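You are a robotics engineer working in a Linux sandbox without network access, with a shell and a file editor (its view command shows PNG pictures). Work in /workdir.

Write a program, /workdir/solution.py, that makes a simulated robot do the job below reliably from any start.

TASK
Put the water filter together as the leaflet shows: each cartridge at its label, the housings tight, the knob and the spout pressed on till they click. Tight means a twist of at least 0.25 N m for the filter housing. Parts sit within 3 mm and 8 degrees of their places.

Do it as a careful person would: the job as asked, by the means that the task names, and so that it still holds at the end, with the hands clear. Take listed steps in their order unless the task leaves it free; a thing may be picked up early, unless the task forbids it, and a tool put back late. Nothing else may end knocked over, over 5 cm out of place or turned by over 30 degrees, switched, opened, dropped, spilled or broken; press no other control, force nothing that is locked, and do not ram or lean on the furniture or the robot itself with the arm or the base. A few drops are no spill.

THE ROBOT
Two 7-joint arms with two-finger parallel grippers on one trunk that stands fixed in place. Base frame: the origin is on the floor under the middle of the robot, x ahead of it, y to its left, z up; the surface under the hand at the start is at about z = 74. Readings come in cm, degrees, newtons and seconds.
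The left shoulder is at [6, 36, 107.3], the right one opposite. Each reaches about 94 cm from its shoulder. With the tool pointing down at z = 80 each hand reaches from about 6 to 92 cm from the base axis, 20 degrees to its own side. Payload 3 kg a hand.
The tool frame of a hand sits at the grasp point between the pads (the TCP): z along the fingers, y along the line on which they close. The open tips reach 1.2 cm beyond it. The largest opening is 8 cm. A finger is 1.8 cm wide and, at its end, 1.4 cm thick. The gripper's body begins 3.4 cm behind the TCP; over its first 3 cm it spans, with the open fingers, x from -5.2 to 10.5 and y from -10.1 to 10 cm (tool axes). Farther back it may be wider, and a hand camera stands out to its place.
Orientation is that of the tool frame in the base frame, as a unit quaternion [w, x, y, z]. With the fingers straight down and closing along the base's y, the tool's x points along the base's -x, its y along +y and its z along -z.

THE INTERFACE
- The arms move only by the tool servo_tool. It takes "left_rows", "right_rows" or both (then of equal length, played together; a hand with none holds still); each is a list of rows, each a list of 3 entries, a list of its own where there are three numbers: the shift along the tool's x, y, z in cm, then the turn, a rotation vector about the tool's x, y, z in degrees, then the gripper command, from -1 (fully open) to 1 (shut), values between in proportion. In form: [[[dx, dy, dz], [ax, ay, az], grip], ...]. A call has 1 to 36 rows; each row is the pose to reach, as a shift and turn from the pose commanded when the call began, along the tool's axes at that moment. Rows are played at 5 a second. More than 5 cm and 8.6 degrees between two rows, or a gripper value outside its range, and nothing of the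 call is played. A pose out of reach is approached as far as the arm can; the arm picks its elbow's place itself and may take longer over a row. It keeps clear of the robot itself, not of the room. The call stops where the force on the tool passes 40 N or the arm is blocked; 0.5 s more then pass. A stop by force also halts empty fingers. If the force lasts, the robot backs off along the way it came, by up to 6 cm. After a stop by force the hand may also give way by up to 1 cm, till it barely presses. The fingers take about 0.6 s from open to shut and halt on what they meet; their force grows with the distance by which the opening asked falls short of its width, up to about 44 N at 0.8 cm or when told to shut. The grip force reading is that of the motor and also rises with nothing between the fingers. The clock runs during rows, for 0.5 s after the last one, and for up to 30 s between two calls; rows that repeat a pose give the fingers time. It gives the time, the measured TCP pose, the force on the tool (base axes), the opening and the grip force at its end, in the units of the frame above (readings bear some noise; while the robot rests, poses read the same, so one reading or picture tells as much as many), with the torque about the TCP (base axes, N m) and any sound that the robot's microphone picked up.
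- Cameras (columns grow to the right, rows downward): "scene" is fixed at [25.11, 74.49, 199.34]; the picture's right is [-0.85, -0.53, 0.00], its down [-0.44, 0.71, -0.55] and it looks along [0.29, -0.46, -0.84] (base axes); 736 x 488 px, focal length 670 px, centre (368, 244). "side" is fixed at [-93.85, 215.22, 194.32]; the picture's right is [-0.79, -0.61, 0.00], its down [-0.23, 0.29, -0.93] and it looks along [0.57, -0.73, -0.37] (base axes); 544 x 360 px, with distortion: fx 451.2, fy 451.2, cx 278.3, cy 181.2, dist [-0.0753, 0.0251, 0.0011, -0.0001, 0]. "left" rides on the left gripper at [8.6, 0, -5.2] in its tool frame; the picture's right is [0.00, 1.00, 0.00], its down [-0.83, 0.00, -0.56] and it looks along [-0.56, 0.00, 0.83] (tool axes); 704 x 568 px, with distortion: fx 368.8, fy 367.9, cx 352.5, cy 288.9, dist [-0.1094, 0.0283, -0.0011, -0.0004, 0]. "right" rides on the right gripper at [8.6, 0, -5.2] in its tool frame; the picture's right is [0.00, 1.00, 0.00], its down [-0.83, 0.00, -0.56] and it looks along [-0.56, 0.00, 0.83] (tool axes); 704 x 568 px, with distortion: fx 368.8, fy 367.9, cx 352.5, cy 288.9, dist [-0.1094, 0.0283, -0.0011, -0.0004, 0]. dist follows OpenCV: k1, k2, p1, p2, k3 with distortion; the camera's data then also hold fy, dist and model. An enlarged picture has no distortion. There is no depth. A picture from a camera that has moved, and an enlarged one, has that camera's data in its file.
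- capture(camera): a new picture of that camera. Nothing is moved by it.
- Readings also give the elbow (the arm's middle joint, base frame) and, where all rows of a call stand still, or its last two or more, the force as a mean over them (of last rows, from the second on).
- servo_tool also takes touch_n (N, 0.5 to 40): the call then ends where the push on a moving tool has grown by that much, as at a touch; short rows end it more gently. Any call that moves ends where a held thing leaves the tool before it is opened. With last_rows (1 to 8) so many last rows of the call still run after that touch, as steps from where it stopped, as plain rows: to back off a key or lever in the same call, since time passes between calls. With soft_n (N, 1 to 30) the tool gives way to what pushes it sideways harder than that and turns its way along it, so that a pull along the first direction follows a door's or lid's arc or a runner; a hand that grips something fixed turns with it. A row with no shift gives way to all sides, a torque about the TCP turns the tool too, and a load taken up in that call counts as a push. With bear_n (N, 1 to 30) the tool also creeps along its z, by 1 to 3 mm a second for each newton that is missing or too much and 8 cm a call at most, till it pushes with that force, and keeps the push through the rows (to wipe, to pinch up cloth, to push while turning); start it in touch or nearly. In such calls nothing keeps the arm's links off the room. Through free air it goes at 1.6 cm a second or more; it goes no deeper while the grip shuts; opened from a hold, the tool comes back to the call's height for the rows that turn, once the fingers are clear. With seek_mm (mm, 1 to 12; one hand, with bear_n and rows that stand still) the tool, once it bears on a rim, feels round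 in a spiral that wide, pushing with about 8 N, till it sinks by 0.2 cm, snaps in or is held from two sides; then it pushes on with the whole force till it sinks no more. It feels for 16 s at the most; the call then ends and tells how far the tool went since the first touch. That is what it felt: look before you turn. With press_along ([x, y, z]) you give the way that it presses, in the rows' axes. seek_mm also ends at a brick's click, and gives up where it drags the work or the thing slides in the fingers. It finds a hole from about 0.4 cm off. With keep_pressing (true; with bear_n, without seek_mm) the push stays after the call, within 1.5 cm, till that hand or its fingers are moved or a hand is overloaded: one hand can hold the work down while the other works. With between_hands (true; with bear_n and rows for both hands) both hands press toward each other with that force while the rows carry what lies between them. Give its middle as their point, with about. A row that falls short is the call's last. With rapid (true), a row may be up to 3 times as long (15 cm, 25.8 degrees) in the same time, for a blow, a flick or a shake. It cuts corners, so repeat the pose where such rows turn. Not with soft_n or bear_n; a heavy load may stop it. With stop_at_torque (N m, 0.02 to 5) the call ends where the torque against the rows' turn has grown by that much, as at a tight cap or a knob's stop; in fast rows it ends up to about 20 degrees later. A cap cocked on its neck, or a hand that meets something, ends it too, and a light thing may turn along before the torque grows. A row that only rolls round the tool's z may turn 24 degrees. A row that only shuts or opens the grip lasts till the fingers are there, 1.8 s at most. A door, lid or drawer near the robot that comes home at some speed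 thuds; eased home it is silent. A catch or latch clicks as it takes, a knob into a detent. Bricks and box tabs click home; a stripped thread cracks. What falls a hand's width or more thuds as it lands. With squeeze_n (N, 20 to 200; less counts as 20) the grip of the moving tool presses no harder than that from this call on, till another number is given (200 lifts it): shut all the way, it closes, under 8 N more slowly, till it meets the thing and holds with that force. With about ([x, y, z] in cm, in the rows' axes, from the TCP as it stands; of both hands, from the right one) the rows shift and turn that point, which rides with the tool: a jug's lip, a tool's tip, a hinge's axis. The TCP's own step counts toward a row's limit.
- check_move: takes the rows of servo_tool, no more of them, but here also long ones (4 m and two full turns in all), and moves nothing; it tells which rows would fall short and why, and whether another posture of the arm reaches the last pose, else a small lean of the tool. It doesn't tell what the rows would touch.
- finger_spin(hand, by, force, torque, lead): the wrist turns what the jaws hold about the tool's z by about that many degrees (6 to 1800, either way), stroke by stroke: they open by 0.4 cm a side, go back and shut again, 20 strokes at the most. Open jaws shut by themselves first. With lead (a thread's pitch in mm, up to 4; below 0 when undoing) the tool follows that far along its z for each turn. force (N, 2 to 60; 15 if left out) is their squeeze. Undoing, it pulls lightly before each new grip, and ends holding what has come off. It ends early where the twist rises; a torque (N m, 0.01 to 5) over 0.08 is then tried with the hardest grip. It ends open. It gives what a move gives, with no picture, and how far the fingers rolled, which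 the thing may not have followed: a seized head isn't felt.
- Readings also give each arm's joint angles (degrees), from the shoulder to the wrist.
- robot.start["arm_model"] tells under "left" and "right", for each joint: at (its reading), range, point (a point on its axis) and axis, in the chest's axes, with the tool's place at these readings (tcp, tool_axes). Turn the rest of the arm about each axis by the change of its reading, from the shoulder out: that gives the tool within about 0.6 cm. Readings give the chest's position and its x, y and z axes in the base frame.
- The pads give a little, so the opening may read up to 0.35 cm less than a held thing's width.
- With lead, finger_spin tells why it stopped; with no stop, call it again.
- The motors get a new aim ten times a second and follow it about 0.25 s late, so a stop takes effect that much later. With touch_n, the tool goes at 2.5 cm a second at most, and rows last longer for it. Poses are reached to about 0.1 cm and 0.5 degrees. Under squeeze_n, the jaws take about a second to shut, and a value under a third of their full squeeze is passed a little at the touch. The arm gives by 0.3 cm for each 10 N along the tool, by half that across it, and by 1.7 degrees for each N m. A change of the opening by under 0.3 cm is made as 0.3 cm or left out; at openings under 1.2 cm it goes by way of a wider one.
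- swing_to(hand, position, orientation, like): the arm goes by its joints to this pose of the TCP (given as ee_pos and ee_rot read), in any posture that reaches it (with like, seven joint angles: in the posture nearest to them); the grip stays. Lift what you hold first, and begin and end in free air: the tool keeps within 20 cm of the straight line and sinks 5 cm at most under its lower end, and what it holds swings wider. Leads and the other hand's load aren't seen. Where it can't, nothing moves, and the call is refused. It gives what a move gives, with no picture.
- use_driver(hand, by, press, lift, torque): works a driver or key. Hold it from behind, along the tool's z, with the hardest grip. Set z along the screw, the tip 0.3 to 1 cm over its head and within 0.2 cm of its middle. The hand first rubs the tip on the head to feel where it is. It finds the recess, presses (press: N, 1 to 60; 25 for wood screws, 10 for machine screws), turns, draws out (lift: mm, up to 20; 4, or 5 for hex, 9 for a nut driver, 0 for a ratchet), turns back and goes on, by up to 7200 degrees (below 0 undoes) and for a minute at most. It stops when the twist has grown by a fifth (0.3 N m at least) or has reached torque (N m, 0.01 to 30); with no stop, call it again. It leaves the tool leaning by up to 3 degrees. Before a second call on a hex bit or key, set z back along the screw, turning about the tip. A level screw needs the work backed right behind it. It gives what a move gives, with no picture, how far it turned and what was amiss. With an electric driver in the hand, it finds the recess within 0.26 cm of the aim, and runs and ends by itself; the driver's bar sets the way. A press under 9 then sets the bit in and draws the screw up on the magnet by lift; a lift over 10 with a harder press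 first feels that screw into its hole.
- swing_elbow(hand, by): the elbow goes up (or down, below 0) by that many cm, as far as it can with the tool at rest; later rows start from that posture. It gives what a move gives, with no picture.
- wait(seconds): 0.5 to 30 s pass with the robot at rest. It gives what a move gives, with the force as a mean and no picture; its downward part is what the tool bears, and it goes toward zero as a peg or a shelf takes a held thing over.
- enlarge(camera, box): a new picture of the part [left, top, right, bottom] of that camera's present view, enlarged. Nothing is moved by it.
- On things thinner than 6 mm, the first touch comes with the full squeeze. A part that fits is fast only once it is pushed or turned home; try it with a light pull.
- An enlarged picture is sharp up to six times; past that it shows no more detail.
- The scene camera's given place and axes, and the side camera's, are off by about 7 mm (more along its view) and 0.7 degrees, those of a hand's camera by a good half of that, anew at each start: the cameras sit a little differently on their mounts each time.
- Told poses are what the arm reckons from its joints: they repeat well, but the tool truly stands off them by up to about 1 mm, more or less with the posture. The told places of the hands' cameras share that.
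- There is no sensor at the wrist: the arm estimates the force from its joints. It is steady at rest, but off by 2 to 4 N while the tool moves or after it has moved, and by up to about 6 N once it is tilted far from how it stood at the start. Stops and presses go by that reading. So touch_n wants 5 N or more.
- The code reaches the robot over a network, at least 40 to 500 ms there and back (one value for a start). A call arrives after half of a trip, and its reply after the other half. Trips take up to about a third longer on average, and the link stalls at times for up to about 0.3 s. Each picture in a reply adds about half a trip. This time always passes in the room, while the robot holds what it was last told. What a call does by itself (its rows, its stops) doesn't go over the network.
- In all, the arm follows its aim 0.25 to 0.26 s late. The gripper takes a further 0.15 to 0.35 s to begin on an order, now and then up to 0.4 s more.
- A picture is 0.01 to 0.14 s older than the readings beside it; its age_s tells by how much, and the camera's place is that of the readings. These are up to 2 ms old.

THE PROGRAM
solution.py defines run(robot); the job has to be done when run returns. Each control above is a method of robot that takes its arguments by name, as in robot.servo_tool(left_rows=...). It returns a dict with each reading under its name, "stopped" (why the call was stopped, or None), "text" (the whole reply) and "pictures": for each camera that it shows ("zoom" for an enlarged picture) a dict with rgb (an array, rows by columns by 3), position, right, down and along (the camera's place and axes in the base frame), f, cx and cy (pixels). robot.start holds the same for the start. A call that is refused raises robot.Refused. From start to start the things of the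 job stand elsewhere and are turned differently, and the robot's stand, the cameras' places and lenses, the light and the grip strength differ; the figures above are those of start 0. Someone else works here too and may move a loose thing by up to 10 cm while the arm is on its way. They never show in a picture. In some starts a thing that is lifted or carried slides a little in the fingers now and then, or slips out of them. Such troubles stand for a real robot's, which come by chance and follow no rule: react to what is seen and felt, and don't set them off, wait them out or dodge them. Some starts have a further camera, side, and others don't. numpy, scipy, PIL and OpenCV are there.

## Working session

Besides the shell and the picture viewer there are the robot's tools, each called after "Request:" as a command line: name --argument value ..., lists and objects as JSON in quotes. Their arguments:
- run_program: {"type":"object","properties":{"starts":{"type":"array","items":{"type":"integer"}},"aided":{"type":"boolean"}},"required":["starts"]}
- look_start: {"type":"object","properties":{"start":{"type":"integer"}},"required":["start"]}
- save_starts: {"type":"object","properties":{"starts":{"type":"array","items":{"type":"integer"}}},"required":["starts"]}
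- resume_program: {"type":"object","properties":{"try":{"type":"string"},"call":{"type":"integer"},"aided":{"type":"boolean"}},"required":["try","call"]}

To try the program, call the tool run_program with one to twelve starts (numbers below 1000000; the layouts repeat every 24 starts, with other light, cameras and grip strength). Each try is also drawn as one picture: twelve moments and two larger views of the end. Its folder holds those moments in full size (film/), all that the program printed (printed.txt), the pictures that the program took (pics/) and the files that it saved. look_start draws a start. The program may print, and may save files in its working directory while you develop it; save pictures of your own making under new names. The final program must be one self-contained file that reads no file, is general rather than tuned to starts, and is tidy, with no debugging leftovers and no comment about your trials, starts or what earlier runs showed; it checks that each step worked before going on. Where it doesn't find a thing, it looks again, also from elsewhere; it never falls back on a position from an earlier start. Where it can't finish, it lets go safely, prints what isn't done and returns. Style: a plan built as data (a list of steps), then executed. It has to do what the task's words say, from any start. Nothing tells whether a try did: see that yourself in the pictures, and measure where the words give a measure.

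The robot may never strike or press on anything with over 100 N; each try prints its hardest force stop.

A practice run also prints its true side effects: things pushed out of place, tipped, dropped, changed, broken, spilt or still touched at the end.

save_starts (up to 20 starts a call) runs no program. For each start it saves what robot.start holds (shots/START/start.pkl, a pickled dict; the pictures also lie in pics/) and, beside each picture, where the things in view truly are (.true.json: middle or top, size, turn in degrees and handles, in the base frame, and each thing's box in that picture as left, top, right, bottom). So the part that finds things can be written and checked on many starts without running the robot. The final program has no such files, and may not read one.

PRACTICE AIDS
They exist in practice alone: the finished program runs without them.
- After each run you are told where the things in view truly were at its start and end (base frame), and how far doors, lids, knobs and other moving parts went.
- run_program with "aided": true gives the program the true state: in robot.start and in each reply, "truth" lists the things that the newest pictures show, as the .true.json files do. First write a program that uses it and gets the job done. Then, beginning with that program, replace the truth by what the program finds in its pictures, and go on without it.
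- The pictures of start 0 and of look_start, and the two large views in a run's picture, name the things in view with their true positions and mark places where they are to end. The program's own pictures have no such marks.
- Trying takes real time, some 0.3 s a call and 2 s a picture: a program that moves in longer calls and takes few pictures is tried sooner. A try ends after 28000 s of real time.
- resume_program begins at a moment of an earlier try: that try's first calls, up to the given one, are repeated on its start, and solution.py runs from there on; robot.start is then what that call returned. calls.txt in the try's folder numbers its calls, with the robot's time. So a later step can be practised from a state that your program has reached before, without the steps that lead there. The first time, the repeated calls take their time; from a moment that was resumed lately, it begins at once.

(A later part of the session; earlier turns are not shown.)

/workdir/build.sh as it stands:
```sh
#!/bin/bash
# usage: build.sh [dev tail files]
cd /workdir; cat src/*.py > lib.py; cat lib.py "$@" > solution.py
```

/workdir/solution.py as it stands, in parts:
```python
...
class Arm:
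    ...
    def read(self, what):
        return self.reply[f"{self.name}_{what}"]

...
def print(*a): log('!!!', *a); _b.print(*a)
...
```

```bash
cd /workdir && cat src/70_planning.py src/80_fitting.py
```

```text
# ------------------------------------------------------------------------------------ planning

RISES = (0, 2.5, 6)
TWISTS = np.arange(0, 360, 7.5)
WORK_PLACE = (48, 0)
STROKE = 1.6            # in radii of the part that is rolled


class Grip(NamedTuple):
    """The tool's pose in a part's axes, how far the fingers open for it, and how ill it serves."""
    pose: Pose
    opening: float
    cost: float = 0.0


class Move(NamedTuple):
    """One arm meets a part at one pose of its tool, opened so far, and leaves it at another."""
    cost: float
    arm: Arm
    part: Thing
    opening: float
    pick: Pose
    put: Pose


def about_z(pose, twists):
    """The stack of this pose turned about z by each angle."""
    turns = turn(np.outer(twists, Z))
    return Pose(turns @ pose.p, turns @ pose.R)


def backed(place, R, back):
    """The tool's pose with these axes, drawn back from place along its fingers."""
    return Pose(place - back * R[:, 2], R)


def spout_grips(final, up):
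    """Grips on the spout's bend from above, or on its shank from the side that is up as it lies."""
    if final:
        return [Grip(Pose(SPOUT_GRIP, tool_axes(-90, pitch)), 2.6) for pitch in range(-20, 21, 10)]
    found = []
    for pitch, hold, spare in product(range(40, 121, 10), SPOUT.holds, (0, 0.15, 0.3)):
        R = tool_axes(bearing(-up), pitch)
        back = (tip_depth(tool_axes(0, pitch - 90)) - SPOUT.radius + spare) / np.sin(np.radians(pitch))
        found.append(Grip(backed(hold * Z, R, back), 2.6, 15 * spare))
    return found


def seal_grips(final):
    """Grips on the seal's wall, with one finger inside it."""
    options = [(0, SEAL.holds[0])] if final else product(range(-40, 41, 20), SEAL.holds)
    return [Grip(backed(side * SEAL_WALL * Y, tool_axes(0, pitch), hold), 1.7, 4 * hold + abs(pitch) / 20)
            for (pitch, hold), side in product(options, (-1, 1))]


def round_grips(kind, final):
    """Grips across a round part, and on the two ends of a short one."""
    opening = 2 * kind.radius + 1.4
    options = product(range(-kind.slant, kind.slant + 1, 10), kind.holds[:1], (0,)) if final else product(
        range(-180, 180, 10), kind.holds, (0, 0.5, 0.9) if kind.half < 2 else (0, 0.8))
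    found = [Grip(backed(hold * Z, tool_axes(0, pitch), back), opening, 5 * back * abs(np.sin(np.radians(pitch))) * (kind.half > 2))
             for pitch, hold, back in options if hold * np.cos(np.radians(pitch)) + back < max(1.0, 2 * kind.half)]
    if 1 < kind.half < 2 and not final:
        found.append(Grip(Pose(-0.3 * X, np.stack([Y, Z, X], 1)), opening))
    return found


def grips(part, final):
    """The grips that keep the hand's body off a part; with final, only those from which it can be fitted."""
    kind = part.shape
    found = spout_grips(final, part.pose.R[2]) if kind is SPOUT else seal_grips(final) if kind is SEAL else round_grips(kind, final)
    return [grip for grip in found if clearances(*carried(stack([grip.pose]), BODY_BALLS), kind.solids).min() > -0.1]


def best_picks(arm, part, options, solids):
    """For each grip that the arm can take: its cost, the grip and the tool's pose; the cheapest first."""
    kind = part.shape
    ends = [part.pose, Pose(part.pose.p, part.pose.R @ DOWN)][:1 + kind.reversible]
    found = {}
    for end, (number, grip) in product(ends, enumerate(options)):
        local = about_z(grip.pose, [0] if kind is SPOUT else TWISTS)
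        places, turns = end.place(local.p), end.R @ local.R
        for k in np.flatnonzero((turns[:, 2, 2] < -0.45) & (abs(turns[:, 2, 1]) < 0.52)):
            found.setdefault(grip.opening, []).append((number, Pose(places[k], turns[k])))
    picks = []
    for opening, some in found.items():
        poses = stack([pose for _, pose in some])
        costs = arm.strain(poses, solids, opening, RISES) + 6 * abs(poses.R[:, 2, 1]) + (arm.chain.twist(poses) / 120) ** 2
        picks += [(cost + options[number].cost, number, pose) for cost, (number, pose) in zip(costs, some) if cost < np.inf]
    best = {}
    for cost, number, pose in sorted(picks, key=lambda pick: pick[0]):
        best.setdefault(number, (cost, options[number], pose))
    return list(best.values())


def fittings(arm, kind, grip, seat, solids):
    """The tool's poses that put a part so gripped at its seat, and their costs; the camera should face the labels."""
    local = about_z(grip.pose, [0] if kind is SPOUT else TWISTS)
    poses = Pose(seat.place(local.p), seat.R @ local.R)
    return poses, arm.strain(poses, solids, grip.opening - 0.5, RISES) + 1.5 * (1 + poses.R[:, :, 0] @ seat.R[:, 1])


def stagings(arm, kind, grip, places, solids):
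    """The tool's poses that set a part so gripped on the table, standing if that can be, and their costs."""
    slack = 26 if kind.half < 2 else 2
    poses, costs = [], []
    for lean in range(-70, 71, 10):
        part = Pose(0 * Z, tool_axes(0, lean)).times(grip.pose.inverse())
        tilt = angle_between(part.R[:, 2], Z)
        tilt = min(tilt, 180 - tilt) if kind.reversible else tilt
        if min(tilt, abs(tilt - 90)) <= slack and (kind is not SPOUT if tilt < 45 else not kind.hole):
            height = TABLE - part.place(kind.balls[:, :3])[:, 2].min()
            if kind.hole:
                height = max(height, TABLE + tip_depth(tool_axes(0, lean)))
            for place, twist in product(places, TWISTS[::2]):
                poses.append(Pose(np.append(place[:2], height) - turn(twist * Z) @ (part.p * (1, 1, 0)), tool_axes(twist, lean)))
                crosswise = abs((turn(twist * Z) @ part.R[:, 2])[0])
                costs.append(place[2] + (tilt / 10 if tilt < 45 else 12 + abs(tilt - 90) / 10 + 3 * crosswise))
    if not poses:
        return None, np.array([np.inf])
    poses = stack(poses)
    return poses, arm.strain(poses, solids, grip.opening, RISES[::2]) + costs + (arm.chain.twist(poses) / 150) ** 2


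def room_at(places, solids):
    """How far these places on the table are from all that stands on it."""
    points = places * (1, 1, 0) + (TABLE + 1.5) * Z
    return np.min([gaps for solid in solids if (gaps := solid.distance(points)).max() > 2], 0)


def free_places(scene, part):
    """A few roomy places on the table for both arms to reach: x, y and a cost."""
    places = lattice(np.arange(42, 56, 3), np.arange(-16, 17, 4), (0,))
    room = room_at(places, scene.solids(part))
    places[:, 2] = 6 * ramp(room, 12, 5) + length(places[:, :2] - WORK_PLACE) / 12
    return places[np.argsort(places[:, 2] + 99 * (room < 4.5))[:2]]


def carrying_moves(scene, arm, part, options, endings):
    """Moves that begin with one of these grips and end at the best of the poses that endings gives for it."""
    solids, found = scene.solids(part), []
    for cost, grip, pick in best_picks(arm, part, options, solids):
        if all(cost < move.cost - 1 for move in found):
            puts, costs = endings(grip, pick, solids)
            k = costs.argmin()
            if costs[k] < np.inf:
                found.append(Move(cost + costs[k], arm, part, grip.opening, pick, puts.item(k)))
    return found


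def mending_moves(scene, arm, part, seat):
    """The fingers at the low and the high side of a seal that lies askew on its neck, and then on either side of the neck."""
    off = (part.pose.p - seat.p) * (1, 1, 0)
    if part.shape is not SEAL or length(off) > 2.2:
        return []
    opening, low = 2 * SEAL.radius + 0.8, unit(off + 3 * part.pose.R[:, 2] * (1, 1, 0))
    picks = Pose(np.tile([*part.pose.p[:2], BASE_TOP + TIP + 0.15], (len(TWISTS), 1)), turn(np.outer(TWISTS, Z)) @ DOWN)
    costs = arm.strain(picks, scene.solids(part), opening, RISES) + 15 * abs(picks.R[:, :, 0] @ low)
    k = (costs + (arm.chain.twist(picks) / 120) ** 2).argmin()
    return [Move(costs[k], arm, part, opening, picks.item(k), picks.item(k).shifted(-off))] if costs[k] < np.inf else []


def moves_to_seat(scene, arm, part, seat):
    if part.shape is SEAL and part.tilt > 1:
        return []
    return carrying_moves(scene, arm, part, grips(part, True),
                          lambda grip, pick, solids: fittings(arm, part.shape, grip, seat, solids))


def standing_moves(scene, arm, part, seat):
    """Moves that take the fallen spout by its shank and stand it in the socket, pointing wherever there is room."""
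    def standings(grip, pick, solids):
        local = about_z(grip.pose, TWISTS)
        poses = Pose(seat.place(local.p), seat.R @ local.R)
        return poses, arm.strain(poses, solids, grip.opening, RISES) + abs(wrap(TWISTS)) / 60 + blocked

    if part.shape is not SPOUT:
        return []
    spouts = stack([seat.nudged(np.r_[0 * Z, twist * Z]) for twist in TWISTS])
    gaps = clearances(*carried(spouts, SPOUT.balls[SPOUT.balls[:, 2] > 0]), scene.solids(part)).min(1)
    blocked = np.where(gaps < 2, np.inf, 0)
    return carrying_moves(scene, arm, part, grips(part, False), standings)


def moves_to_table(scene, arm, part):
    places = free_places(scene, part)
    return carrying_moves(scene, arm, part, grips(part, False),
                          lambda grip, pick, solids: stagings(arm, part.shape, grip, places, solids))


def hopping_moves(scene, arm, part):
    """Short moves that take a seal across its outside and lay it on the table nearby."""
    def landings(grip, pick, solids):
        shifts = np.vstack([reach * spokes(18) for reach in (7, 10, 13, 17)])
        turns = np.tile(pick.R, (len(shifts), 1, 1))
        puts = Pose((pick.p + shifts) * (1, 1, 0) + (TABLE + tip_depth(pick.R) + 0.25) * Z, turns)
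        costs = length(shifts) / 2 + length(puts.p[:, :2] - WORK_PLACE) / 7 + 20 * ramp(room_at(puts.p, solids), 5, 3)
        costs += arm.strain(puts, solids, grip.opening, RISES)
        for share in (0.25, 0.5, 0.75):
            costs += arm.strain(Pose(pick.p + share * shifts + RISES[1] * Z, turns), solids, grip.opening) / 3
        return puts, costs

    across = [Grip(Pose((0.25 + abs(pitch) / 75) * Z, tool_axes(0, pitch)), 2 * SEAL.radius + 0.9, abs(pitch) / 10)
              for pitch in range(-20, 21, 10)]
    return carrying_moves(scene, arm, part, across, landings) if part.shape is SEAL else []


def strokes_to_grip(scene, arm, part, way):
    """How many strokes roll a lying part along way till it can be gripped; None if it meets something first."""
    kind, solids = part.shape, scene.solids(part)
    now = clearances(*carried(stack([level(0, 0, 0)]), part.balls), solids)[0]
    for strokes in range(1, 6):
        rolled = Thing(kind, part.pose.shifted(strokes * STROKE / 2 * kind.radius * way))
        if (clearances(*carried(stack([level(0, 0, 0)]), rolled.balls), solids)[0] < np.minimum(now, 0) - 0.4).any():
            return None
        if best_picks(arm, rolled, grips(part, False), solids):
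            return strokes
    return None


def fingertips_at(points):
    """The stack of tool poses, leaning and turned in many ways, that put the lowest corner of the shut fingers at these points."""
    leans = [0 * Z] + [lean * heading(side) for lean in (20, 35, 50) for side in range(0, 360, 30)]
    turns = np.array([turn(lean) @ tool_axes(twist) for lean, twist in product(leans, TWISTS[::2])])
    corners = (turns @ (np.tanh(-10 * turns[:, 2]) * (0.9, 1.3, TIP))[..., None])[..., 0]
    return Pose(np.vstack([point - corners for point in points]), np.tile(turns, (len(points), 1, 1)))


def rolling_moves(scene, arm, part):
    """Strokes of the fingertips over a lying part that roll it out of a tight place."""
    kind, axis, solids, found = part.shape, part.pose.R[:, 2], scene.solids(part), []
    if kind.half < 2 or kind is SPOUT or abs(axis[2]) > 0.3:
        return found
    for way in np.outer((1, -1), unit(np.cross(Z, axis))):
        strokes = strokes_to_grip(scene, arm, part, way)
        if strokes is None:
            continue
        picks = fingertips_at(part.pose.p + kind.radius * (0.95 * Z - 0.3 * way) + np.outer((-0.4, 0, 0.4), kind.half * axis))
        puts = picks.shifted(STROKE * kind.radius * way)
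        costs = arm.strain(picks, solids, 0, RISES) + 2 * abs(picks.R[:, :, 1] @ way) + abs(part.pose.local(picks.p)[:, 2]) / 2
        live = costs < np.inf
        costs[live] += arm.strain(puts.item(live), solids, 0, RISES) if live.any() else 0
        k = costs.argmin()
        if costs[k] < np.inf:
            found.append(Move(costs[k] + 5 * strokes, arm, part, 0, picks.item(k), puts.item(k)))
    return found


def viewpoints(arm, points, solids, hiding, count):
    """Poses from which the arm's camera sees these points well, from different sides."""
    target = points.mean(0)
    options = lattice((21, 27, 35, 45), np.arange(-90, 136, 22.5), (15, 30, 45))
    poses = stack([viewpoint(target, *option) for option in options])
    eyes = poses.p + poses.R @ CAMERA_PLACE
    costs = arm.strain(poses, solids, FULL_OPENING) + options[:, 0] / 6 + abs(options[:, 2] - 32) / 20 + (options[:, 1] / 90) ** 2
    costs[clearances(*carried(poses, finger_balls(FULL_OPENING)), solids).min(1) < 2.5] = np.inf
    for k in np.flatnonzero(costs < np.inf):
        costs[k] += 10 * (1 - unhidden(points, eyes[k], hiding).mean())
    chosen = []
    while len(chosen) < count and costs.min() < np.inf:
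        k = costs.argmin()
        chosen.append(poses.item(k))
        costs = costs + 8 * ramp(angle_between(eyes - target, eyes[k] - target), 42, 10)
    return chosen


# ---------------------------------------------------------------------- what the hands do close up

ROUND_SOCKET = [0 * Z, 0 * Z, 0.3 * Y, -0.3 * Y, 0.3 * X, -0.3 * X, 0.6 * Y, -0.6 * Y]


def take_firmly(arm, kind):
    for _ in range(6):
        arm.grip(0, squeeze_n=40)
        if arm.read("gripper_force") > 10:
            break
    arm.pause()
    if not max(2 * min(kind.radius, kind.half) - 0.6, 0.3) < arm.width < 2 * kind.radius + 0.3:
        raise Setback(f"the fingers missed the {kind.name}")


def take_low(arm, kind):
    """Pinches something thin, with the fingertips as low as they go."""
    arm.line(arm.pose.shifted(0.12 * arm.pose.R[:, 2]))
    take_firmly(arm, kind)


def take_lightly(arm):
    """Closes just so far that the soft ring is held and stays round."""
    opening = 2 * SEAL.radius - 0.07
    for _ in range(16):
        arm.grip(opening, squeeze_n=200)
        if arm.read("gripper_force") < 3.5:
            arm.pause()
        force = arm.read("gripper_force")
        if 0.7 < force < 3.5:
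            return
        opening += 0.013 if force > 2 else -0.017
        arm.grip(opening + 0.6)
    raise Setback("the seal could not be held")


def work_down(arm, goal, low):
    """Pushes a seal's low side in to its neck, then strokes the high side down off the neck's rim."""
    arm.line(goal, step=0.3, touch_n=8)
    arm.grip(2 * SEAL.radius - 0.05, squeeze_n=200)
    arm.grip(2 * SEAL.radius + 0.6)
    arm.line(goal.shifted(2.3 * Z), step=0.8)
    arm.grip(5.3)
    arm.line(goal.shifted(0.5 * low + 2.3 * Z))
    arm.line(goal.shifted(0.5 * low + 0.3 * Z), step=0.2, touch_n=5)
    arm.line(arm.pose.shifted(-0.55 * low), step=0.04, bear_n=7, press_along=downward(arm))
    arm.line(arm.pose.shifted(RISES[-1] * Z), step=1.2)


def let_go(arm, rise):
    arm.held = None
    arm.grip(max(arm.source.opening - 0.3, arm.width))
    arm.line(arm.pose.shifted(rise * way_up(arm.pose.R)), step=1.2)


def aim(arm, put, target):
    """The tool's pose near put that brings the held part's axis and middle to target's."""
    axis = put.R @ arm.held.pose.R[:, 2]
    R = swing(axis, np.sign(axis @ target.R[:, 2]) * target.R[:, 2]) @ put.R
    return Pose(target.p - R @ arm.held.pose.p, R)


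def downward(arm):
    return (arm.pose.R.T @ -Z).tolist()


def lower(arm, goal):
    """Lowers the tool toward goal and a little beyond, till it touches; gives its height over goal."""
    arm.line(goal.shifted(-0.5 * Z), step=0.4, touch_n=6)
    check_hold(arm)
    return arm.pose.p[2] - goal.p[2]


def check_hold(arm):
    if arm.lost_hold or arm.width < 0.3:
        raise Setback(f"the {arm.held.shape.name} slipped out of the fingers")


def slip_on(arm, goal):
    """Lowers the held part onto its place, feeling for the way where it meets a rim; gives the tool's pose there."""
    rest = goal.times(arm.held.pose).p[2]
    for _ in range(3):
        if lower(arm, goal) > 0.4:
            with suppress(Setback):
                see_held(arm, arm.look())
        over = arm.pose.times(arm.held.pose).p[2] - rest
        if over < 0.4:
            return arm.pose.shifted(-over * Z)
        arm.play([arm.pose] * 4, bear_n=8, seek_mm=4, press_along=downward(arm))
        goal = arm.pose.shifted((rest - arm.pose.times(arm.held.pose).p[2]) * Z)
    raise Setback(f"the {arm.held.shape.name} does not go on")


def slip_in(arm, goal):
    """Lowers the spout at goal, and then at one place after another round it, till its foot goes into the hole."""
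    if lower(arm, goal) < 1.7:
        return
    for shift in np.vstack([0.35 * spokes(6), 0.7 * spokes(10)]):
        above = goal.shifted((arm.pose.p[2] + 2.5 - goal.p[2]) * Z)
        arm.play(arm.along([arm.pose, above, above.shifted(shift)], 1, 6))
        if lower(arm, goal.shifted(shift)) < 1.7:
            return
    raise Setback("the spout does not go in")


def lay_round(arm, goal):
    """Brings a seal as far down over its neck as the finger inside it lets it."""
    arm.line(goal, step=0.5, touch_n=7)
    arm.settle(goal)
    check_hold(arm)


def screw_on(arm, goal):
    goal = slip_on(arm, goal)
    for _ in range(4):
        arm.order("finger_spin", hand=arm.name, by=720, force=25, torque=0.4, lead=3)
        arm.opening = arm.width
        tight = "rose to the torque" in arm.reply["text"]
        if tight:
            break
    if tight and arm.pose.p[2] > goal.p[2] - 0.3:
        arm.order("finger_spin", hand=arm.name, by=-720, force=35, torque=0.8, lead=-3)
        take_firmly(arm, HOUSING)
        arm.line(arm.pose.shifted(10 * Z), step=0.8, touch_n=12)
        arm.unwind()
        raise Setback("the housing sits cocked on its neck")
    let_go(arm, 8)
    arm.unwind()
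    if not tight:
        raise Setback("the housing does not get tight")


def clicks(arm, force):
    """Presses the held part down; tells whether it has clicked."""
    arm.play([arm.pose] * 15, bear_n=force, press_along=downward(arm))
    return arm.clicked


def press_on(arm, goal):
    arm.clicked = False
    slip_on(arm, goal)
    if not (clicks(arm, 25) or clicks(arm, 30)):
        raise Setback("the knob does not click")


def press_in(arm, goal):
    """Presses the spout into its socket at goal, or at one place after another round it, till it clicks.

    Its foot mirrors the socket, so it is looked at over the table. That picture doesn't tell a
    slide along the shank from a turn; the height at which the foot meets the socket's rim does.
    """
    arm.clicked, seat = False, goal.times(arm.held.pose)

    def over(shift):
        return aim(arm, goal, seat.shifted(seat.R @ shift))

    def height():
        return arm.pose.times(arm.held.pose).p[2] - seat.p[2]

    for shift in ROUND_SOCKET:
        arm.play(arm.along([arm.pose, over(5.5 * Z), over(5.5 * Z - 5 * Y)], 1.5, 6))
        check_hold(arm)
        see_foot(arm, arm.look())
        arm.line(over(shift + 5.5 * Z), step=1.5)
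        arm.settle(over(shift + 5.5 * Z))
        lower(arm, over(shift))
        if clicks(arm, 25) or height() < 1 and clicks(arm, 30):
            return
        slide = height() - SOCKET_HEIGHT - 0.1
        if height() > 1 and abs(slide) > 0.4:
            arm.held.pose = arm.held.pose.nudged(np.r_[-slide * Z, 0 * Z])
    raise Setback("the spout does not click")


class Step(NamedTuple):
    """One part to fit. Heights are counted from its seat, where its middle ends in the base's axes."""
    panel: int          # on the leaflet
    name: str
    kind: Kind          # None for the cartridge that the label at this seat asks for
    seat: np.ndarray
    entry: float        # the height at which it is just clear of what it goes on
    rest: float         # the height to which it is lowered
    fit: Callable


PLAN = [
    *[Step(2, f"seal round neck {k + 1}", SEAL, NECKS[k] + 0.2 * Z, 2.8, 2.9, lay_round) for k in (2, 1, 0)],
    *[Step(3, f"cartridge at label {k + 1}", None, NECKS[k] + 4.75 * Z, 2.8, 0, slip_on) for k in (0, 1, 2)],
    *[Step(4, f"housing tight on neck {k + 1}", HOUSING, NECKS[k] + 6.05 * Z, 9.1, 0.75, screw_on) for k in (0, 1, 2)],
    Step(5, "knob clicked on its stem", KNOB, STEM + 1.1 * Z, 1.6, 0.3, press_on),
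    Step(6, "collar over the socket", COLLAR, SOCKET + 0.7 * Z, SOCKET_HEIGHT, 0.1, slip_on),
    Step(7, "spout clicked into the socket", SPOUT, SOCKET + 8.1 * Z, SOCKET_HEIGHT, 0.1, press_in),
]
```

```bash
cd /workdir && cat src/90_job.py; cat dev/log.py
```

```text
# ------------------------------------------------------------------------------------- the job

SETBACKS = 12
MOVES = 16
UNSEEN = [block((30, -200, 0), (200, 200, 92)), block((76, -200, 0), (200, 200, 101)), block((-100, -200, 0), (200, -52, 300))]
CLUTTER = block((30, -200, 0), (200, 200, 87))

# For the left hand, and mirrored for the right: a target from the base's middle, distance, twist and slant.
SURVEY = [((0, 30, -2), 48, 0, 20), ((2, 36, -2), 45, 45, 32), ((2, 20, -2), 45, -35, 30), ((11, 30, -2), 40, 0, 18),
          ((-18, 20, -2), 45, 0, 8)]
CALIBRATION = [((-2.5, 2, 0), *way) for way in ((36, 0, 20), (27, -50, 35), (28, 35, 35), (20, 0, 30), (22, -20, 12), (30, -85, 28))]


class Job:
    def __init__(self, robot):
        self.arms = [Arm(robot, name) for name in ("left", "right")]
        self.scene = Scene()
        self.cartridges = None
        self.lost = True
        self.done = []

    def make_room(self, arm, solids):
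        for other in self.arms:
            if other is not arm:
                other.park(solids)

    def tour(self, arm, poses, solids, enough=None):
        """The views from those of these poses that the arm gets to."""
        self.make_room(arm, solids)
        views = []
        for pose in poses:
            if len(views) != enough:
                with suppress(Setback):
                    arm.travel(pose, solids)
                    if arm.opening < FULL_OPENING:
                        arm.grip(FULL_OPENING)
                    views.append(arm.look())
        return views

    def unseen(self):
        """The room to keep out of while it is not known where things are."""
        return UNSEEN if self.cartridges is None else self.scene.solids() + UNSEEN[:1]

    def round_base(self, arm, ways):
        return [viewpoint(self.scene.base.p + np.multiply(target, (1, arm.side, 1)), distance, arm.side * twist, slant)
                for target, distance, twist, slant in ways]

    def survey(self):
        """Looks over the whole table with both hands and finds everything anew."""
        scene, views, solids = self.scene, [], self.unseen()
        for arm in self.arms:
            views += self.tour(arm, [viewpoint(np.array([68, 4 * arm.side, BASE_TOP]), 46, 0, 25)], solids)
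            if self.cartridges is None:
                scene.spot_base(views)
            views += self.tour(arm, self.round_base(arm, SURVEY), solids)
        scene.find_fixtures(views)
        if self.cartridges is None:
            self.cartridges = scene.read_labels(self.calibrate(self.arms[1], views) + self.calibrate(self.arms[0], views))
        scene.find_base(views)
        scene.refit_fixtures(views)
        scene.find_parts(views)
        self.lost = False

    def calibrate(self, arm, surveyed):
        """Calibrates the hand's camera on the base's labels, seen from several sides; gives those views."""
        scene = self.scene
        spout = Thing(SPOUT, scene.fixtures[SPOUT_BOARD].times(level(*HOLDER + SPOUT.half * Z)))
        views = self.tour(arm, self.round_base(arm, CALIBRATION), scene.solids() + spout.solids() + [CLUTTER])
        if len(views) < 4:
            raise Setback(f"the {arm.name} hand can't look at the base from enough sides")
        scene.calibrate(arm, views, [view for view in surveyed if view.arm is arm])
        return views

    def inspect(self, arm, thing, without):
        """Two close views of a part, from different sides."""
        poses = viewpoints(arm, thing.balls[::3, :3], self.scene.solids(), self.scene.solids(without), 4)
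        return self.tour(arm, poses, self.scene.solids(), 2)

    def kind_for(self, step):
        return step.kind or self.cartridges[np.argmin(length(np.array(NECKS) - step.seat))]

    def choose(self, steps, parts, near=None):
        """The best next move and what makes it: to a step's seat if that can be, else toward a better grip.

        The near arm is favoured.
        """
        def best(planner, kinds, *seat):
            moves = [move for arm, part in product(self.arms, parts) if part.shape in kinds for move in planner(self.scene, arm, part, *seat)]
            return min(moves, key=lambda move: move.cost - 2 * (move.arm is near), default=None)

        for (planner, make), step in product(((mending_moves, self.mend), (moves_to_seat, self.fit), (standing_moves, self.stand)), steps):
            if move := best(planner, [self.kind_for(step)], self.scene.base.times(level(*step.seat + step.rest * Z))):
                return move, partial(make, step)
        for planner, make in ((moves_to_table, self.set_down), (hopping_moves, self.hop), (rolling_moves, self.roll)):
            if move := best(planner, [self.kind_for(step) for step in steps]):
                return move, make
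        raise Setback("no part for it can be taken")

    def reach(self, move):
        """Goes over the part and sees that it is still there; gives the tool's pose at it."""
        arm, part = move.arm, move.part
        grip = part.pose.inverse().times(move.pick)
        arm.opening = move.opening
        arm.travel(move.pick.shifted(RISES[-1] * way_up(move.pick.R)), self.scene.solids())
        self.scene.confirm(part, arm.look())
        return part.pose.times(grip)

    def straddle(self, move):
        """Brings the open fingers down on either side of the part."""
        arm, kind = move.arm, move.part.shape
        pick = self.reach(move)
        if arm.creep(pick.shifted(1.5 * way_up(pick.R)), 0.5, 9) and arm.creep(pick, 0.4, 7):
            arm.settle(pick)
        elif length(arm.pose.p - pick.p) > 0.3:
            arm.shunned.append(pick)
            raise Setback(f"the fingers met something on their way to the {kind.name}")

    def take(self, move):
        """Goes to the part and grips it."""
        arm, part, kind = move.arm, move.part, move.part.shape
        planned = part.pose.p
        self.straddle(move)
        (take_low if kind is SEAL or kind is SPOUT and part.tilt > 60 else take_firmly)(arm, kind)
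        held = arm.pose.inverse().times(part.pose)
        held.p[1] = move.pick.local(planned)[1]
        arm.held, arm.source = Thing(kind, held), move._replace(pick=arm.pose)
        self.scene.loose.remove(part)

    def lift(self, arm):
        arm.line(arm.pose.shifted((6.5 if arm.held.shape is SPOUT else 2.5) * way_up(arm.pose.R)), step=0.5)
        check_hold(arm)

    def line_up(self, arm, put, step):
        """Brings the held part right over its seat, by pictures of both; gives the tool's pose at the seat."""
        scene = self.scene
        seat, hover = level(*step.seat + step.rest * Z), (step.entry - step.rest + 1.5) * Z
        goal = scene.base.times(aim(arm, put, seat))
        arm.travel(goal.shifted(hover + 2 * Z), scene.solids(), step=2.5)
        for _ in range(4):
            check_hold(arm)
            view = arm.look()
            if arm.held.shape is not SPOUT:
                see_held(arm, view)
            scene.track_base([view if arm.held.shape.hole else view.without([arm.pose.place(arm.held.balls[:, :3])])], scene.solids())
            goal = scene.base.times(aim(arm, put, seat))
            off = length(goal.shifted(hover).p - arm.pose.p)
            arm.line(goal.shifted(hover), step=1)
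            if off < 0.4:
                break
        arm.settle(goal.shifted(hover))
        return goal

    def fit(self, step, move):
        """Takes the part, fits it and sees that it sits."""
        arm = move.arm
        put = self.scene.base.inverse().times(move.put)
        self.take(move)
        goal = self.scene.base.times(aim(arm, put, level(*step.seat + step.rest * Z)))
        if length((goal.p - arm.pose.p)[:2]) < 0.4 and step.kind is not SPOUT:
            step.fit(arm, Pose(np.append(arm.pose.p[:2], goal.p[2]), arm.pose.R))
        else:
            self.lift(arm)
            step.fit(arm, self.line_up(arm, put, step))
        if arm.held:
            let_go(arm, step.entry + 3)
        self.check(arm, step)

    def mend(self, step, move):
        """Gets a seal that lies on its neck to drop round it."""
        self.straddle(move)
        across = move.put.R[:, 1]
        work_down(move.arm, move.put, across * np.sign(across @ (move.pick.p - move.put.p + 3 * move.part.pose.R[:, 2])))
        self.scene.loose.remove(move.part)
        self.check(move.arm, step)

    def carry(self, move):
        """Takes the part and brings it over the place where the move ends; gives the tool's pose at that place."""
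        arm, target = move.arm, move.put.times(move.pick.inverse()).times(move.part.pose)
        self.take(move)
        self.lift(arm)
        arm.travel(move.put.shifted(3.5 * Z), self.scene.solids(), step=2.5)
        see_held(arm, arm.look())
        goal = aim(arm, move.put, target)
        arm.line(goal.shifted(3 * Z), step=1)
        return goal

    def set_down(self, move):
        """Sets the part on the table, to be taken anew."""
        arm, kind = move.arm, move.part.shape
        lower(arm, self.carry(move))
        self.scene.loose.append(Thing(kind, at_rest(kind, arm.pose.times(arm.held.pose))))
        let_go(arm, RISES[-1])

    def stand(self, step, move):
        """Stands the fallen spout loosely in its socket, to be taken anew from above."""
        arm = move.arm
        slip_in(arm, self.carry(move))
        self.scene.loose.append(Thing(SPOUT, arm.pose.times(arm.held.pose)))
        let_go(arm, 0)
        arm.line(arm.pose.shifted(-6 * arm.pose.R[:, 2]), step=1.2)

    def hop(self, move):
        """Lifts a seal off its peg and lays it on the table, where a finger can get inside it."""
        arm = move.arm
        self.straddle(move)
        take_lightly(arm)
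        over = arm.pose.shifted(RISES[1] * Z)
        across = [over, over.shifted((move.put.p - over.p) * (1, 1, 0)), move.put]
        if not arm.play(arm.along([arm.pose, over], 0.9, 6) + arm.along(across, 3, 6) + [move.put]):
            raise Setback("the hand was stopped on its way with the seal")
        arm.grip(move.opening)
        arm.line(arm.pose.shifted(RISES[-1] * Z))
        move.part.pose = at_rest(SEAL, level(*move.put.p))

    def roll(self, move):
        """Rolls a lying part a little way under the shut fingers."""
        arm, stroke = move.arm, move.put.p - move.pick.p
        pick = self.reach(move)
        arm.line(pick.shifted(1.5 * way_up(pick.R)), step=1)
        arm.line(pick.shifted(-0.5 * Z), step=0.3, touch_n=5)
        arm.line(arm.pose.shifted(stroke), step=0.25, bear_n=6, press_along=downward(arm))
        arm.line(arm.pose.shifted(4 * Z), step=0.5)
        move.part.pose = move.part.pose.shifted(stroke / 2)

    def check(self, arm, step):
        """Looks at the base and the fitted part. Any but a seal or a cartridge has been felt to be home."""
        scene, kind = self.scene, self.kind_for(step)
        part = Thing(kind, level(*step.seat))
        scene.fitted.append(part)
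        self.done.append(step.name)
        views = self.inspect(arm, Thing(kind, scene.base.times(part.pose)), part)
        try:
            scene.track_base(scene.masked(views), scene.solids())
        except Setback:
            self.lost = True
        if kind is SEAL or kind in CARTRIDGES:
            try:
                scene.check_seat(part, views)
            except Setback:
                del scene.fitted[-1], self.done[-1]
                raise

    def advance(self, steps):
        """Makes one move toward these steps."""
        if self.lost:
            self.survey()
        move, _ = self.choose(steps, self.scene.loose)
        self.scene.track(move.part, self.inspect(move.arm, move.part, move.part))
        try:
            move, make = self.choose(steps, [move.part], move.arm)
        except Setback:
            return
        self.make_room(move.arm, self.scene.solids())
        make(move)

    def put_back(self, arm):
        """Lowers the held part where it was taken, or right below the hand if there is no way there."""
        check_hold(arm)
        arm.line(arm.pose.shifted(3 * Z), step=1)
        try:
            arm.travel(arm.source.pick.shifted(4.5 * Z), self.scene.solids(), step=2.5)
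        except Setback:
            check_hold(arm)
            lower(arm, arm.pose.shifted((TABLE - arm.pose.p[2]) * Z))
        else:
            (slip_in if arm.held.shape is SPOUT else lower)(arm, arm.source.pick)

    def recover(self):
        """Frees the hands and gets them clear of the table."""
        self.lost = True
        for arm in self.arms:
            if arm.held:
                with suppress(Setback):
                    self.put_back(arm)
            with suppress(Setback):
                if arm.held:
                    let_go(arm, RISES[-1])
                elif arm.pose.p[2] < 92:
                    arm.grip(min(arm.width + 1.2, FULL_OPENING))
                    arm.line(arm.pose.shifted(4 * way_up(arm.pose.R)), step=1.2)

    def carry_out(self, panel):
        """Does the steps of one panel of the leaflet, in any order; tells whether all are done."""
        setbacks = 0
        for _ in range(MOVES * len(panel)):
            steps = [step for step in panel if step.name not in self.done]
            if not steps or setbacks >= SETBACKS:
                break
            try:
                self.advance(steps)
            except (Setback, ValueError) as setback:
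                print(f"{steps[0].name}: {setback}")
                setbacks += 1
                self.recover()
        return all(step.name in self.done for step in panel)


def run(robot):
    job = Job(robot)
    for _, panel in groupby(PLAN, key=lambda step: step.panel):
        if not job.carry_out(list(panel)):
            print("Not done:", "; ".join(step.name for step in PLAN if step.name not in job.done))
            break
    for arm in job.arms:
        with suppress(Setback):
            arm.park(job.scene.solids() or UNSEEN)


# ===== development logging =====
import time as _time, pickle as _pickle, traceback as _tb, os as _os, builtins as _b
np.set_printoptions(precision=2, suppress=True, linewidth=200)
_LOG = open('log.txt', 'w'); _S = dict(clock=0, n=0, calls=0, truth={}, meta=[], job=None, quiet=0); _T0 = _time.time()
_NAMES = {'housing': 'filter housing', 'knob': 'flow knob', 'collar': 'spout collar', 'seal': 'housing seal', 'spout': 'swivel spout', 'base': 'filter base'}
def log(*a): _b.print('%5.0f c%-4d' % (_S['clock'], _S['calls']), *a, file=_LOG); _LOG.flush()
def print(*a): log('!!!', *a); _b.print(*a)
def _true(name, p):
    c = [t for t in _S['truth'].get(_NAMES.get(name, name), [])]
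    if not c: return ''
    t = min(c, key=lambda t: length(np.array(t['centre']) - p))
    return 'TRUE d %s tilt %s yaw %s' % (np.array(t['centre']) - p, t.get('tilt'), t.get('yaw'))
class _Robot:
    def __init__(s, r): s._r = r; s.start = r.start; s.Refused = r.Refused
    def __getattr__(s, name):
        def call(**k):
            r = getattr(s._r, name)(**k); _S['calls'] += 1; _S['clock'] = r.get('clock', _S['clock'])
            if r.get('truth'):
                T = {}
                for t in r['truth']: T.setdefault(t['name'], []).append(t)
                _S['truth'].update(T)
            if name != 'check_move' and 'left_joint angles' in r: _S['q'] = {h: np.round(r[h + '_joint angles']) for h in ('left', 'right')}
            if name == 'check_move' and 'fall short' in r['text']: log('     check_move', len(list(k.values())[0]), _S['q'][list(k)[0][:-5]], r['text'][:400])
            if name in ('swing_elbow', 'swing_to'): log('    ', name, k['hand'], np.round(r[k['hand'] + '_joint angles']), r['stopped'] or '')
            if name in ('servo_tool', 'finger_spin', 'wait'):
                opts = {a: (np.round(b, 2).tolist() if a == 'press_along' else b) for a, b in k.items() if not a.endswith('rows')}
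                h = k.get('hand') or ('left' if 'left_rows' in k else 'right' if 'right_rows' in k else _S.get('h', 'left')); _S['h'] = h
                extra = [l for l in r['text'].split('\n') if any(w in l for w in ('heard', 'since the', 'reach', 'rolled', 'short'))]
                if opts and name != 'wait' or r['stopped'] or extra or r[h + '_gripper_force'] > .25 and name == 'wait':
                    log('    ', name[:5], h[0], opts, np.array(r[h + '_ee_pos']), 'F', r[h + '_force'], 'w', r[h + '_gripper_width'], 'gf', r[h + '_gripper_force'], (r['stopped'] or '')[:90], *[e[:150] for e in extra])
            return r
        return call
def _wrap(owner, name, before=None, after=None):
    f = getattr(owner, name) if not isinstance(owner, dict) else owner[name]
    def g(*a, **k):
        if before: before(*a, **k)
        t = _time.process_time(); r = f(*a, **k)
        if after: after(r, _time.process_time() - t, *a, **k)
        return r
    g.plain = f
    if isinstance(owner, dict): owner[name] = g
    else: setattr(owner, name, g)
def _looked(v, t, arm):
    v.number = _S['calls']; j = _S['job']
    _S['meta'].append(dict(call=v.number, hand=arm.name, told=tuple(v.told), f=v.focal, middle=v.middle, pose=tuple(arm.pose), width=arm.width, mount=arm.mount.copy(), white=arm.white,
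        held=arm.held and (arm.held.shape.name, tuple(arm.held.pose)), truth=dict(_S['truth']), tag=_S.get('tag'),
        fixtures={k.name: tuple(p) for k, p in j.scene.fixtures.items()}, loose=[(p.shape.name, tuple(p.pose)) for p in j.scene.loose], fitted=[(p.shape.name, tuple(p.pose)) for p in j.scene.fitted]))
    _pickle.dump(_S['meta'], open('meta.pkl', 'wb'))
_wrap(Arm, 'look', after=_looked)
def _draw(tag, views, pose, outline):
    for v in views[:2]:
        im = np.clip((v.rgb - 5) * (200 / np.percentile(v.rgb, 98)), 0, 255).astype('u1'); im[v.open == 0] = im[v.open == 0] * .8
        for q in v.project(pose.place(outline(pose.local(v.pose.p))[0])):
            if abs(q).max() < 3000: cv2.circle(im, (int(q[0] * 16), int(q[1] * 16)), 18, (255, 0, 255), -1, cv2.LINE_AA, 4)
        cv2.putText(im, '%d %s' % (v.number, tag), (5, 25), 0, .8, (255, 255, 0), 2)
        cv2.imwrite('d%04d_%s.jpg' % (v.number, tag), im[:, :, ::-1])
def _fitted(r, t, pose, outline, views, spread, reaches, *a, **k):
    caller = next(f.name for f in _tb.extract_stack()[::-1] if f.name not in ('g', '<genexpr>', 'best_of', '_fitted'))
    if caller == 'fitted' and outline is BASE.outline: caller = 'track_base'
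    if caller in ('refit', 'refit_fixtures', 'fitted'): return
    name = next((s.name for s in [BASE, *STOCK] if s.outline is outline), '?'); R = k['hub'].R if 'hub' in k else np.eye(3)
    log('  fit', caller, name, [v.number for v in views[:3]], 'share %.2f' % r[1], 'moved', (r[0].p - pose.p) @ R, turn_vector(r[0].R @ pose.R.T) @ R, 'at', r[0].p, _true(name, r[0].place((0, -3.6, 0) if name == 'spout' else (0, 0, 0))),
        ('yaw %.1f' % bearing(r[0].R[:, 0])) if name in ('base', 'spout') else '')
    if len(views) < 3: _draw(caller + '_' + name.split()[0], views, r[0], outline)
_wrap(globals(), 'fit_outline', after=_fitted)
_wrap(globals(), 'standing_spout', after=lambda r, t, foot, lean, views, solids: (log('  standing_spout', lean, [v.number for v in views[:3]], 'q %.2f yaw %.1f' % (r[1], bearing(r[0].R[:, 0])), _true('spout', r[0].place((0, -3.6, 0)))), len(views) < 3 and _draw('standing%d' % lean, views, r[0], SPOUT.outline)))
_see_held = see_held
def see_held(arm, view):
    was = arm.held.pose
    try: _see_held(arm, view)
    finally:
        kind, now = arm.held.shape, arm.pose.times(arm.held.pose)
        share = fit_outline.plain(now, kind.outline, [view], [FIXED] * 6, (0.1,))[1]
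        log('  see_held', kind.name, [view.number], 'share %.2f' % share, 'moved', arm.held.pose.p - was.p, turn_vector(arm.held.pose.R @ was.R.T), _true(kind.name, now.place((0, -3.6, 0) if kind is SPOUT else (0, 0, 0))), 'est tilt %.1f yaw %.1f' % (angle_between(now.R[:, 2], Z), bearing(now.R[:, 0])))
        _draw('held_' + kind.name.split()[0], [view], now, kind.outline)
_see_foot = see_foot
def see_foot(arm, view):
    was = arm.pose.times(arm.held.pose); _see_foot(arm, view); now = arm.pose.times(arm.held.pose)
    log('  see_foot', [view.number], 'share %.2f like %.2f' % (fit_outline.plain(now, foot_outline, [view], [FIXED] * 6, (0.08,))[1], likeness(stack([now]), FOOT, [view])[0][0]), 'moved', now.place(-8.1 * Z) - was.place(-8.1 * Z), _true('spout', now.place((0, -3.6, 0))))
    _draw('foot', [view], now, foot_outline)
_recover = Job.recover
def _recover_logged(job):
    import sys
    if sys.exc_info()[0] is not Setback: log(_tb.format_exc())
    _recover(job)
Job.recover = _recover_logged
def _parts(r, t, scene, views):
    log('parts (%.0f s cpu, total %.0f)' % (t, _time.process_time()))
    for p in scene.loose: log('    ', p.shape.name, p.pose.p, 'tilt %.0f' % p.tilt, _true(p.shape.name, p.pose.p))
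_wrap(Scene, 'find_parts', after=_parts)
def _tracked(r, t, scene, p, views):
    log('  track', p.shape.name, p.pose.p, 'tilt %.0f' % p.tilt, _true(p.shape.name, p.pose.p), '%.1fs' % t); _draw('track', views, p.pose, p.shape.outline)
_wrap(Scene, 'track', after=_tracked)
def _chosen(r, t, *a):
    m, make = r; name = make.func.__name__ + ' ' + make.args[0].name[-1] if hasattr(make, 'func') else make.__name__
    f = lambda p: 'tw %d lean %d' % (m.arm.chain.twist(p), angle_between(p.R[:, 2], -Z))
    log('  move', name, m.arm.name, m.part.shape.name, m.part.pose.p, 'cost %.1f pick[%s] put[%s]' % (m.cost, f(m.pick), f(m.put)), m.put.p, '%.1fs' % t)
_wrap(Job, 'choose', after=_chosen)
_wrap(Job, 'carry_out', before=lambda j, s: (log('=====', s[0].name, 'real %.0f cpu %.0f' % (_time.time() - _T0, _time.process_time())), _S.update(tag=s[0].name)))
_wrap(Job, '__init__', after=lambda r, t, j, robot: _S.update(job=j))
_wrap(Job, 'calibrate', after=lambda r, t, j, arm, _: log('mount', arm.name, arm.mount))
_travel = Arm.travel
def _travel_logged(arm, *a, **k):
    try: return _travel(arm, *a, **k)
    except Setback as e: log('  travel failed:', e); raise
Arm.travel = _travel_logged
_run = run
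def run(robot):
    try: _run(_Robot(robot))
    except BaseException: log(_tb.format_exc()); raise
    finally: log('END real %.0f cpu %.0f' % (_time.time() - _T0, _time.process_time()))
```

```bash
cd /workdir && ./build.sh && awk '{ if (length($0) > 120) n++; if (length($0) > 130) m++ } END { print n, m, NR }' solution.py && awk 'length($0) > 120 {print FILENAME":"FNR": "length($0)}' src/*.py | tr '\n' ' ' ; python - <<'E'
import ast,re,collections
src=open('/workdir/solution.py').read()
t=ast.parse(src)
names=collections.Counter(re.findall(r'[A-Za-z_][A-Za-z_0-9]*',src))
defs=set()
for n in ast.walk(t):
    if isinstance(n,(ast.FunctionDef,ast.ClassDef)): defs.add(n.name)
    if isinstance(n,(ast.Import,ast.ImportFrom)):
        for a in n.names: defs.add(a.asname or a.name)
    if isinstance(n,ast.Name) and isinstance(n.ctx,ast.Store): defs.add(n.id)
    if isinstance(n,ast.Attribute) and isinstance(n.ctx,ast.Store): defs.add(n.attr)
print([d for d in defs if names[d]<2])
# unused arguments
for n in ast.walk(t):
    if isinstance(n,ast.FunctionDef):
        used={m.id for m in ast.walk(n) if isinstance(m,ast.Name)}
        un=[a.arg for a in n.args.args if a.arg not in used and a.arg!='self']
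        if un: print(n.name,un)
E
```

```text
60 21 2121
src/20_arm.py:114: 123 src/20_arm.py:268: 121 src/20_arm.py:367: 124 src/30_vision.py:28: 125 src/30_vision.py:81: 123 src/30_vision.py:128: 123 src/30_vision.py:144: 132 src/30_vision.py:195: 124 src/30_vision.py:246: 131 src/30_vision.py:297: 126 src/40_shapes.py:41: 121 src/40_shapes.py:51: 121 src/40_shapes.py:57: 127 src/40_shapes.py:76: 142 src/40_shapes.py:78: 122 src/50_parts.py:61: 136 src/50_parts.py:62: 129 src/50_parts.py:70: 128 src/50_parts.py:81: 125 src/50_parts.py:84: 125 src/50_parts.py:89: 122 src/50_parts.py:136: 121 src/50_parts.py:137: 126 src/50_parts.py:146: 137 src/50_parts.py:177: 122 src/50_parts.py:179: 134 src/50_parts.py:186: 135 src/50_parts.py:220: 121 src/50_parts.py:243: 129 src/50_parts.py:246: 123 src/60_scene.py:38: 138 src/60_scene.py:54: 137 src/60_scene.py:67: 125 src/60_scene.py:87: 124 src/60_scene.py:106: 123 src/60_scene.py:114: 142 src/60_scene.py:135: 141 src/60_scene.py:153: 136 src/60_scene.py:161: 127 src/60_scene.py:162: 140 src/60_scene.py:164: 131 src/60_scene.py:175: 125 src/60_scene.py:192: 127 src/70_planning.py:63: 132 src/70_planning.py:73: 132 src/70_planning.py:90: 123 src/70_planning.py:91: 124 src/70_planning.py:118: 129 src/70_planning.py:154: 126 src/70_planning.py:224: 131 src/70_planning.py:240: 126 src/70_planning.py:242: 127 src/70_planning.py:257: 130 src/90_job.py:7: 127 src/90_job.py:13: 133 src/90_job.py:60: 122 src/90_job.py:90: 142 src/90_job.py:93: 139 src/90_job.py:146: 134 src/90_job.py:174: 121 []
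standings ['pick']
stand ['step']
```

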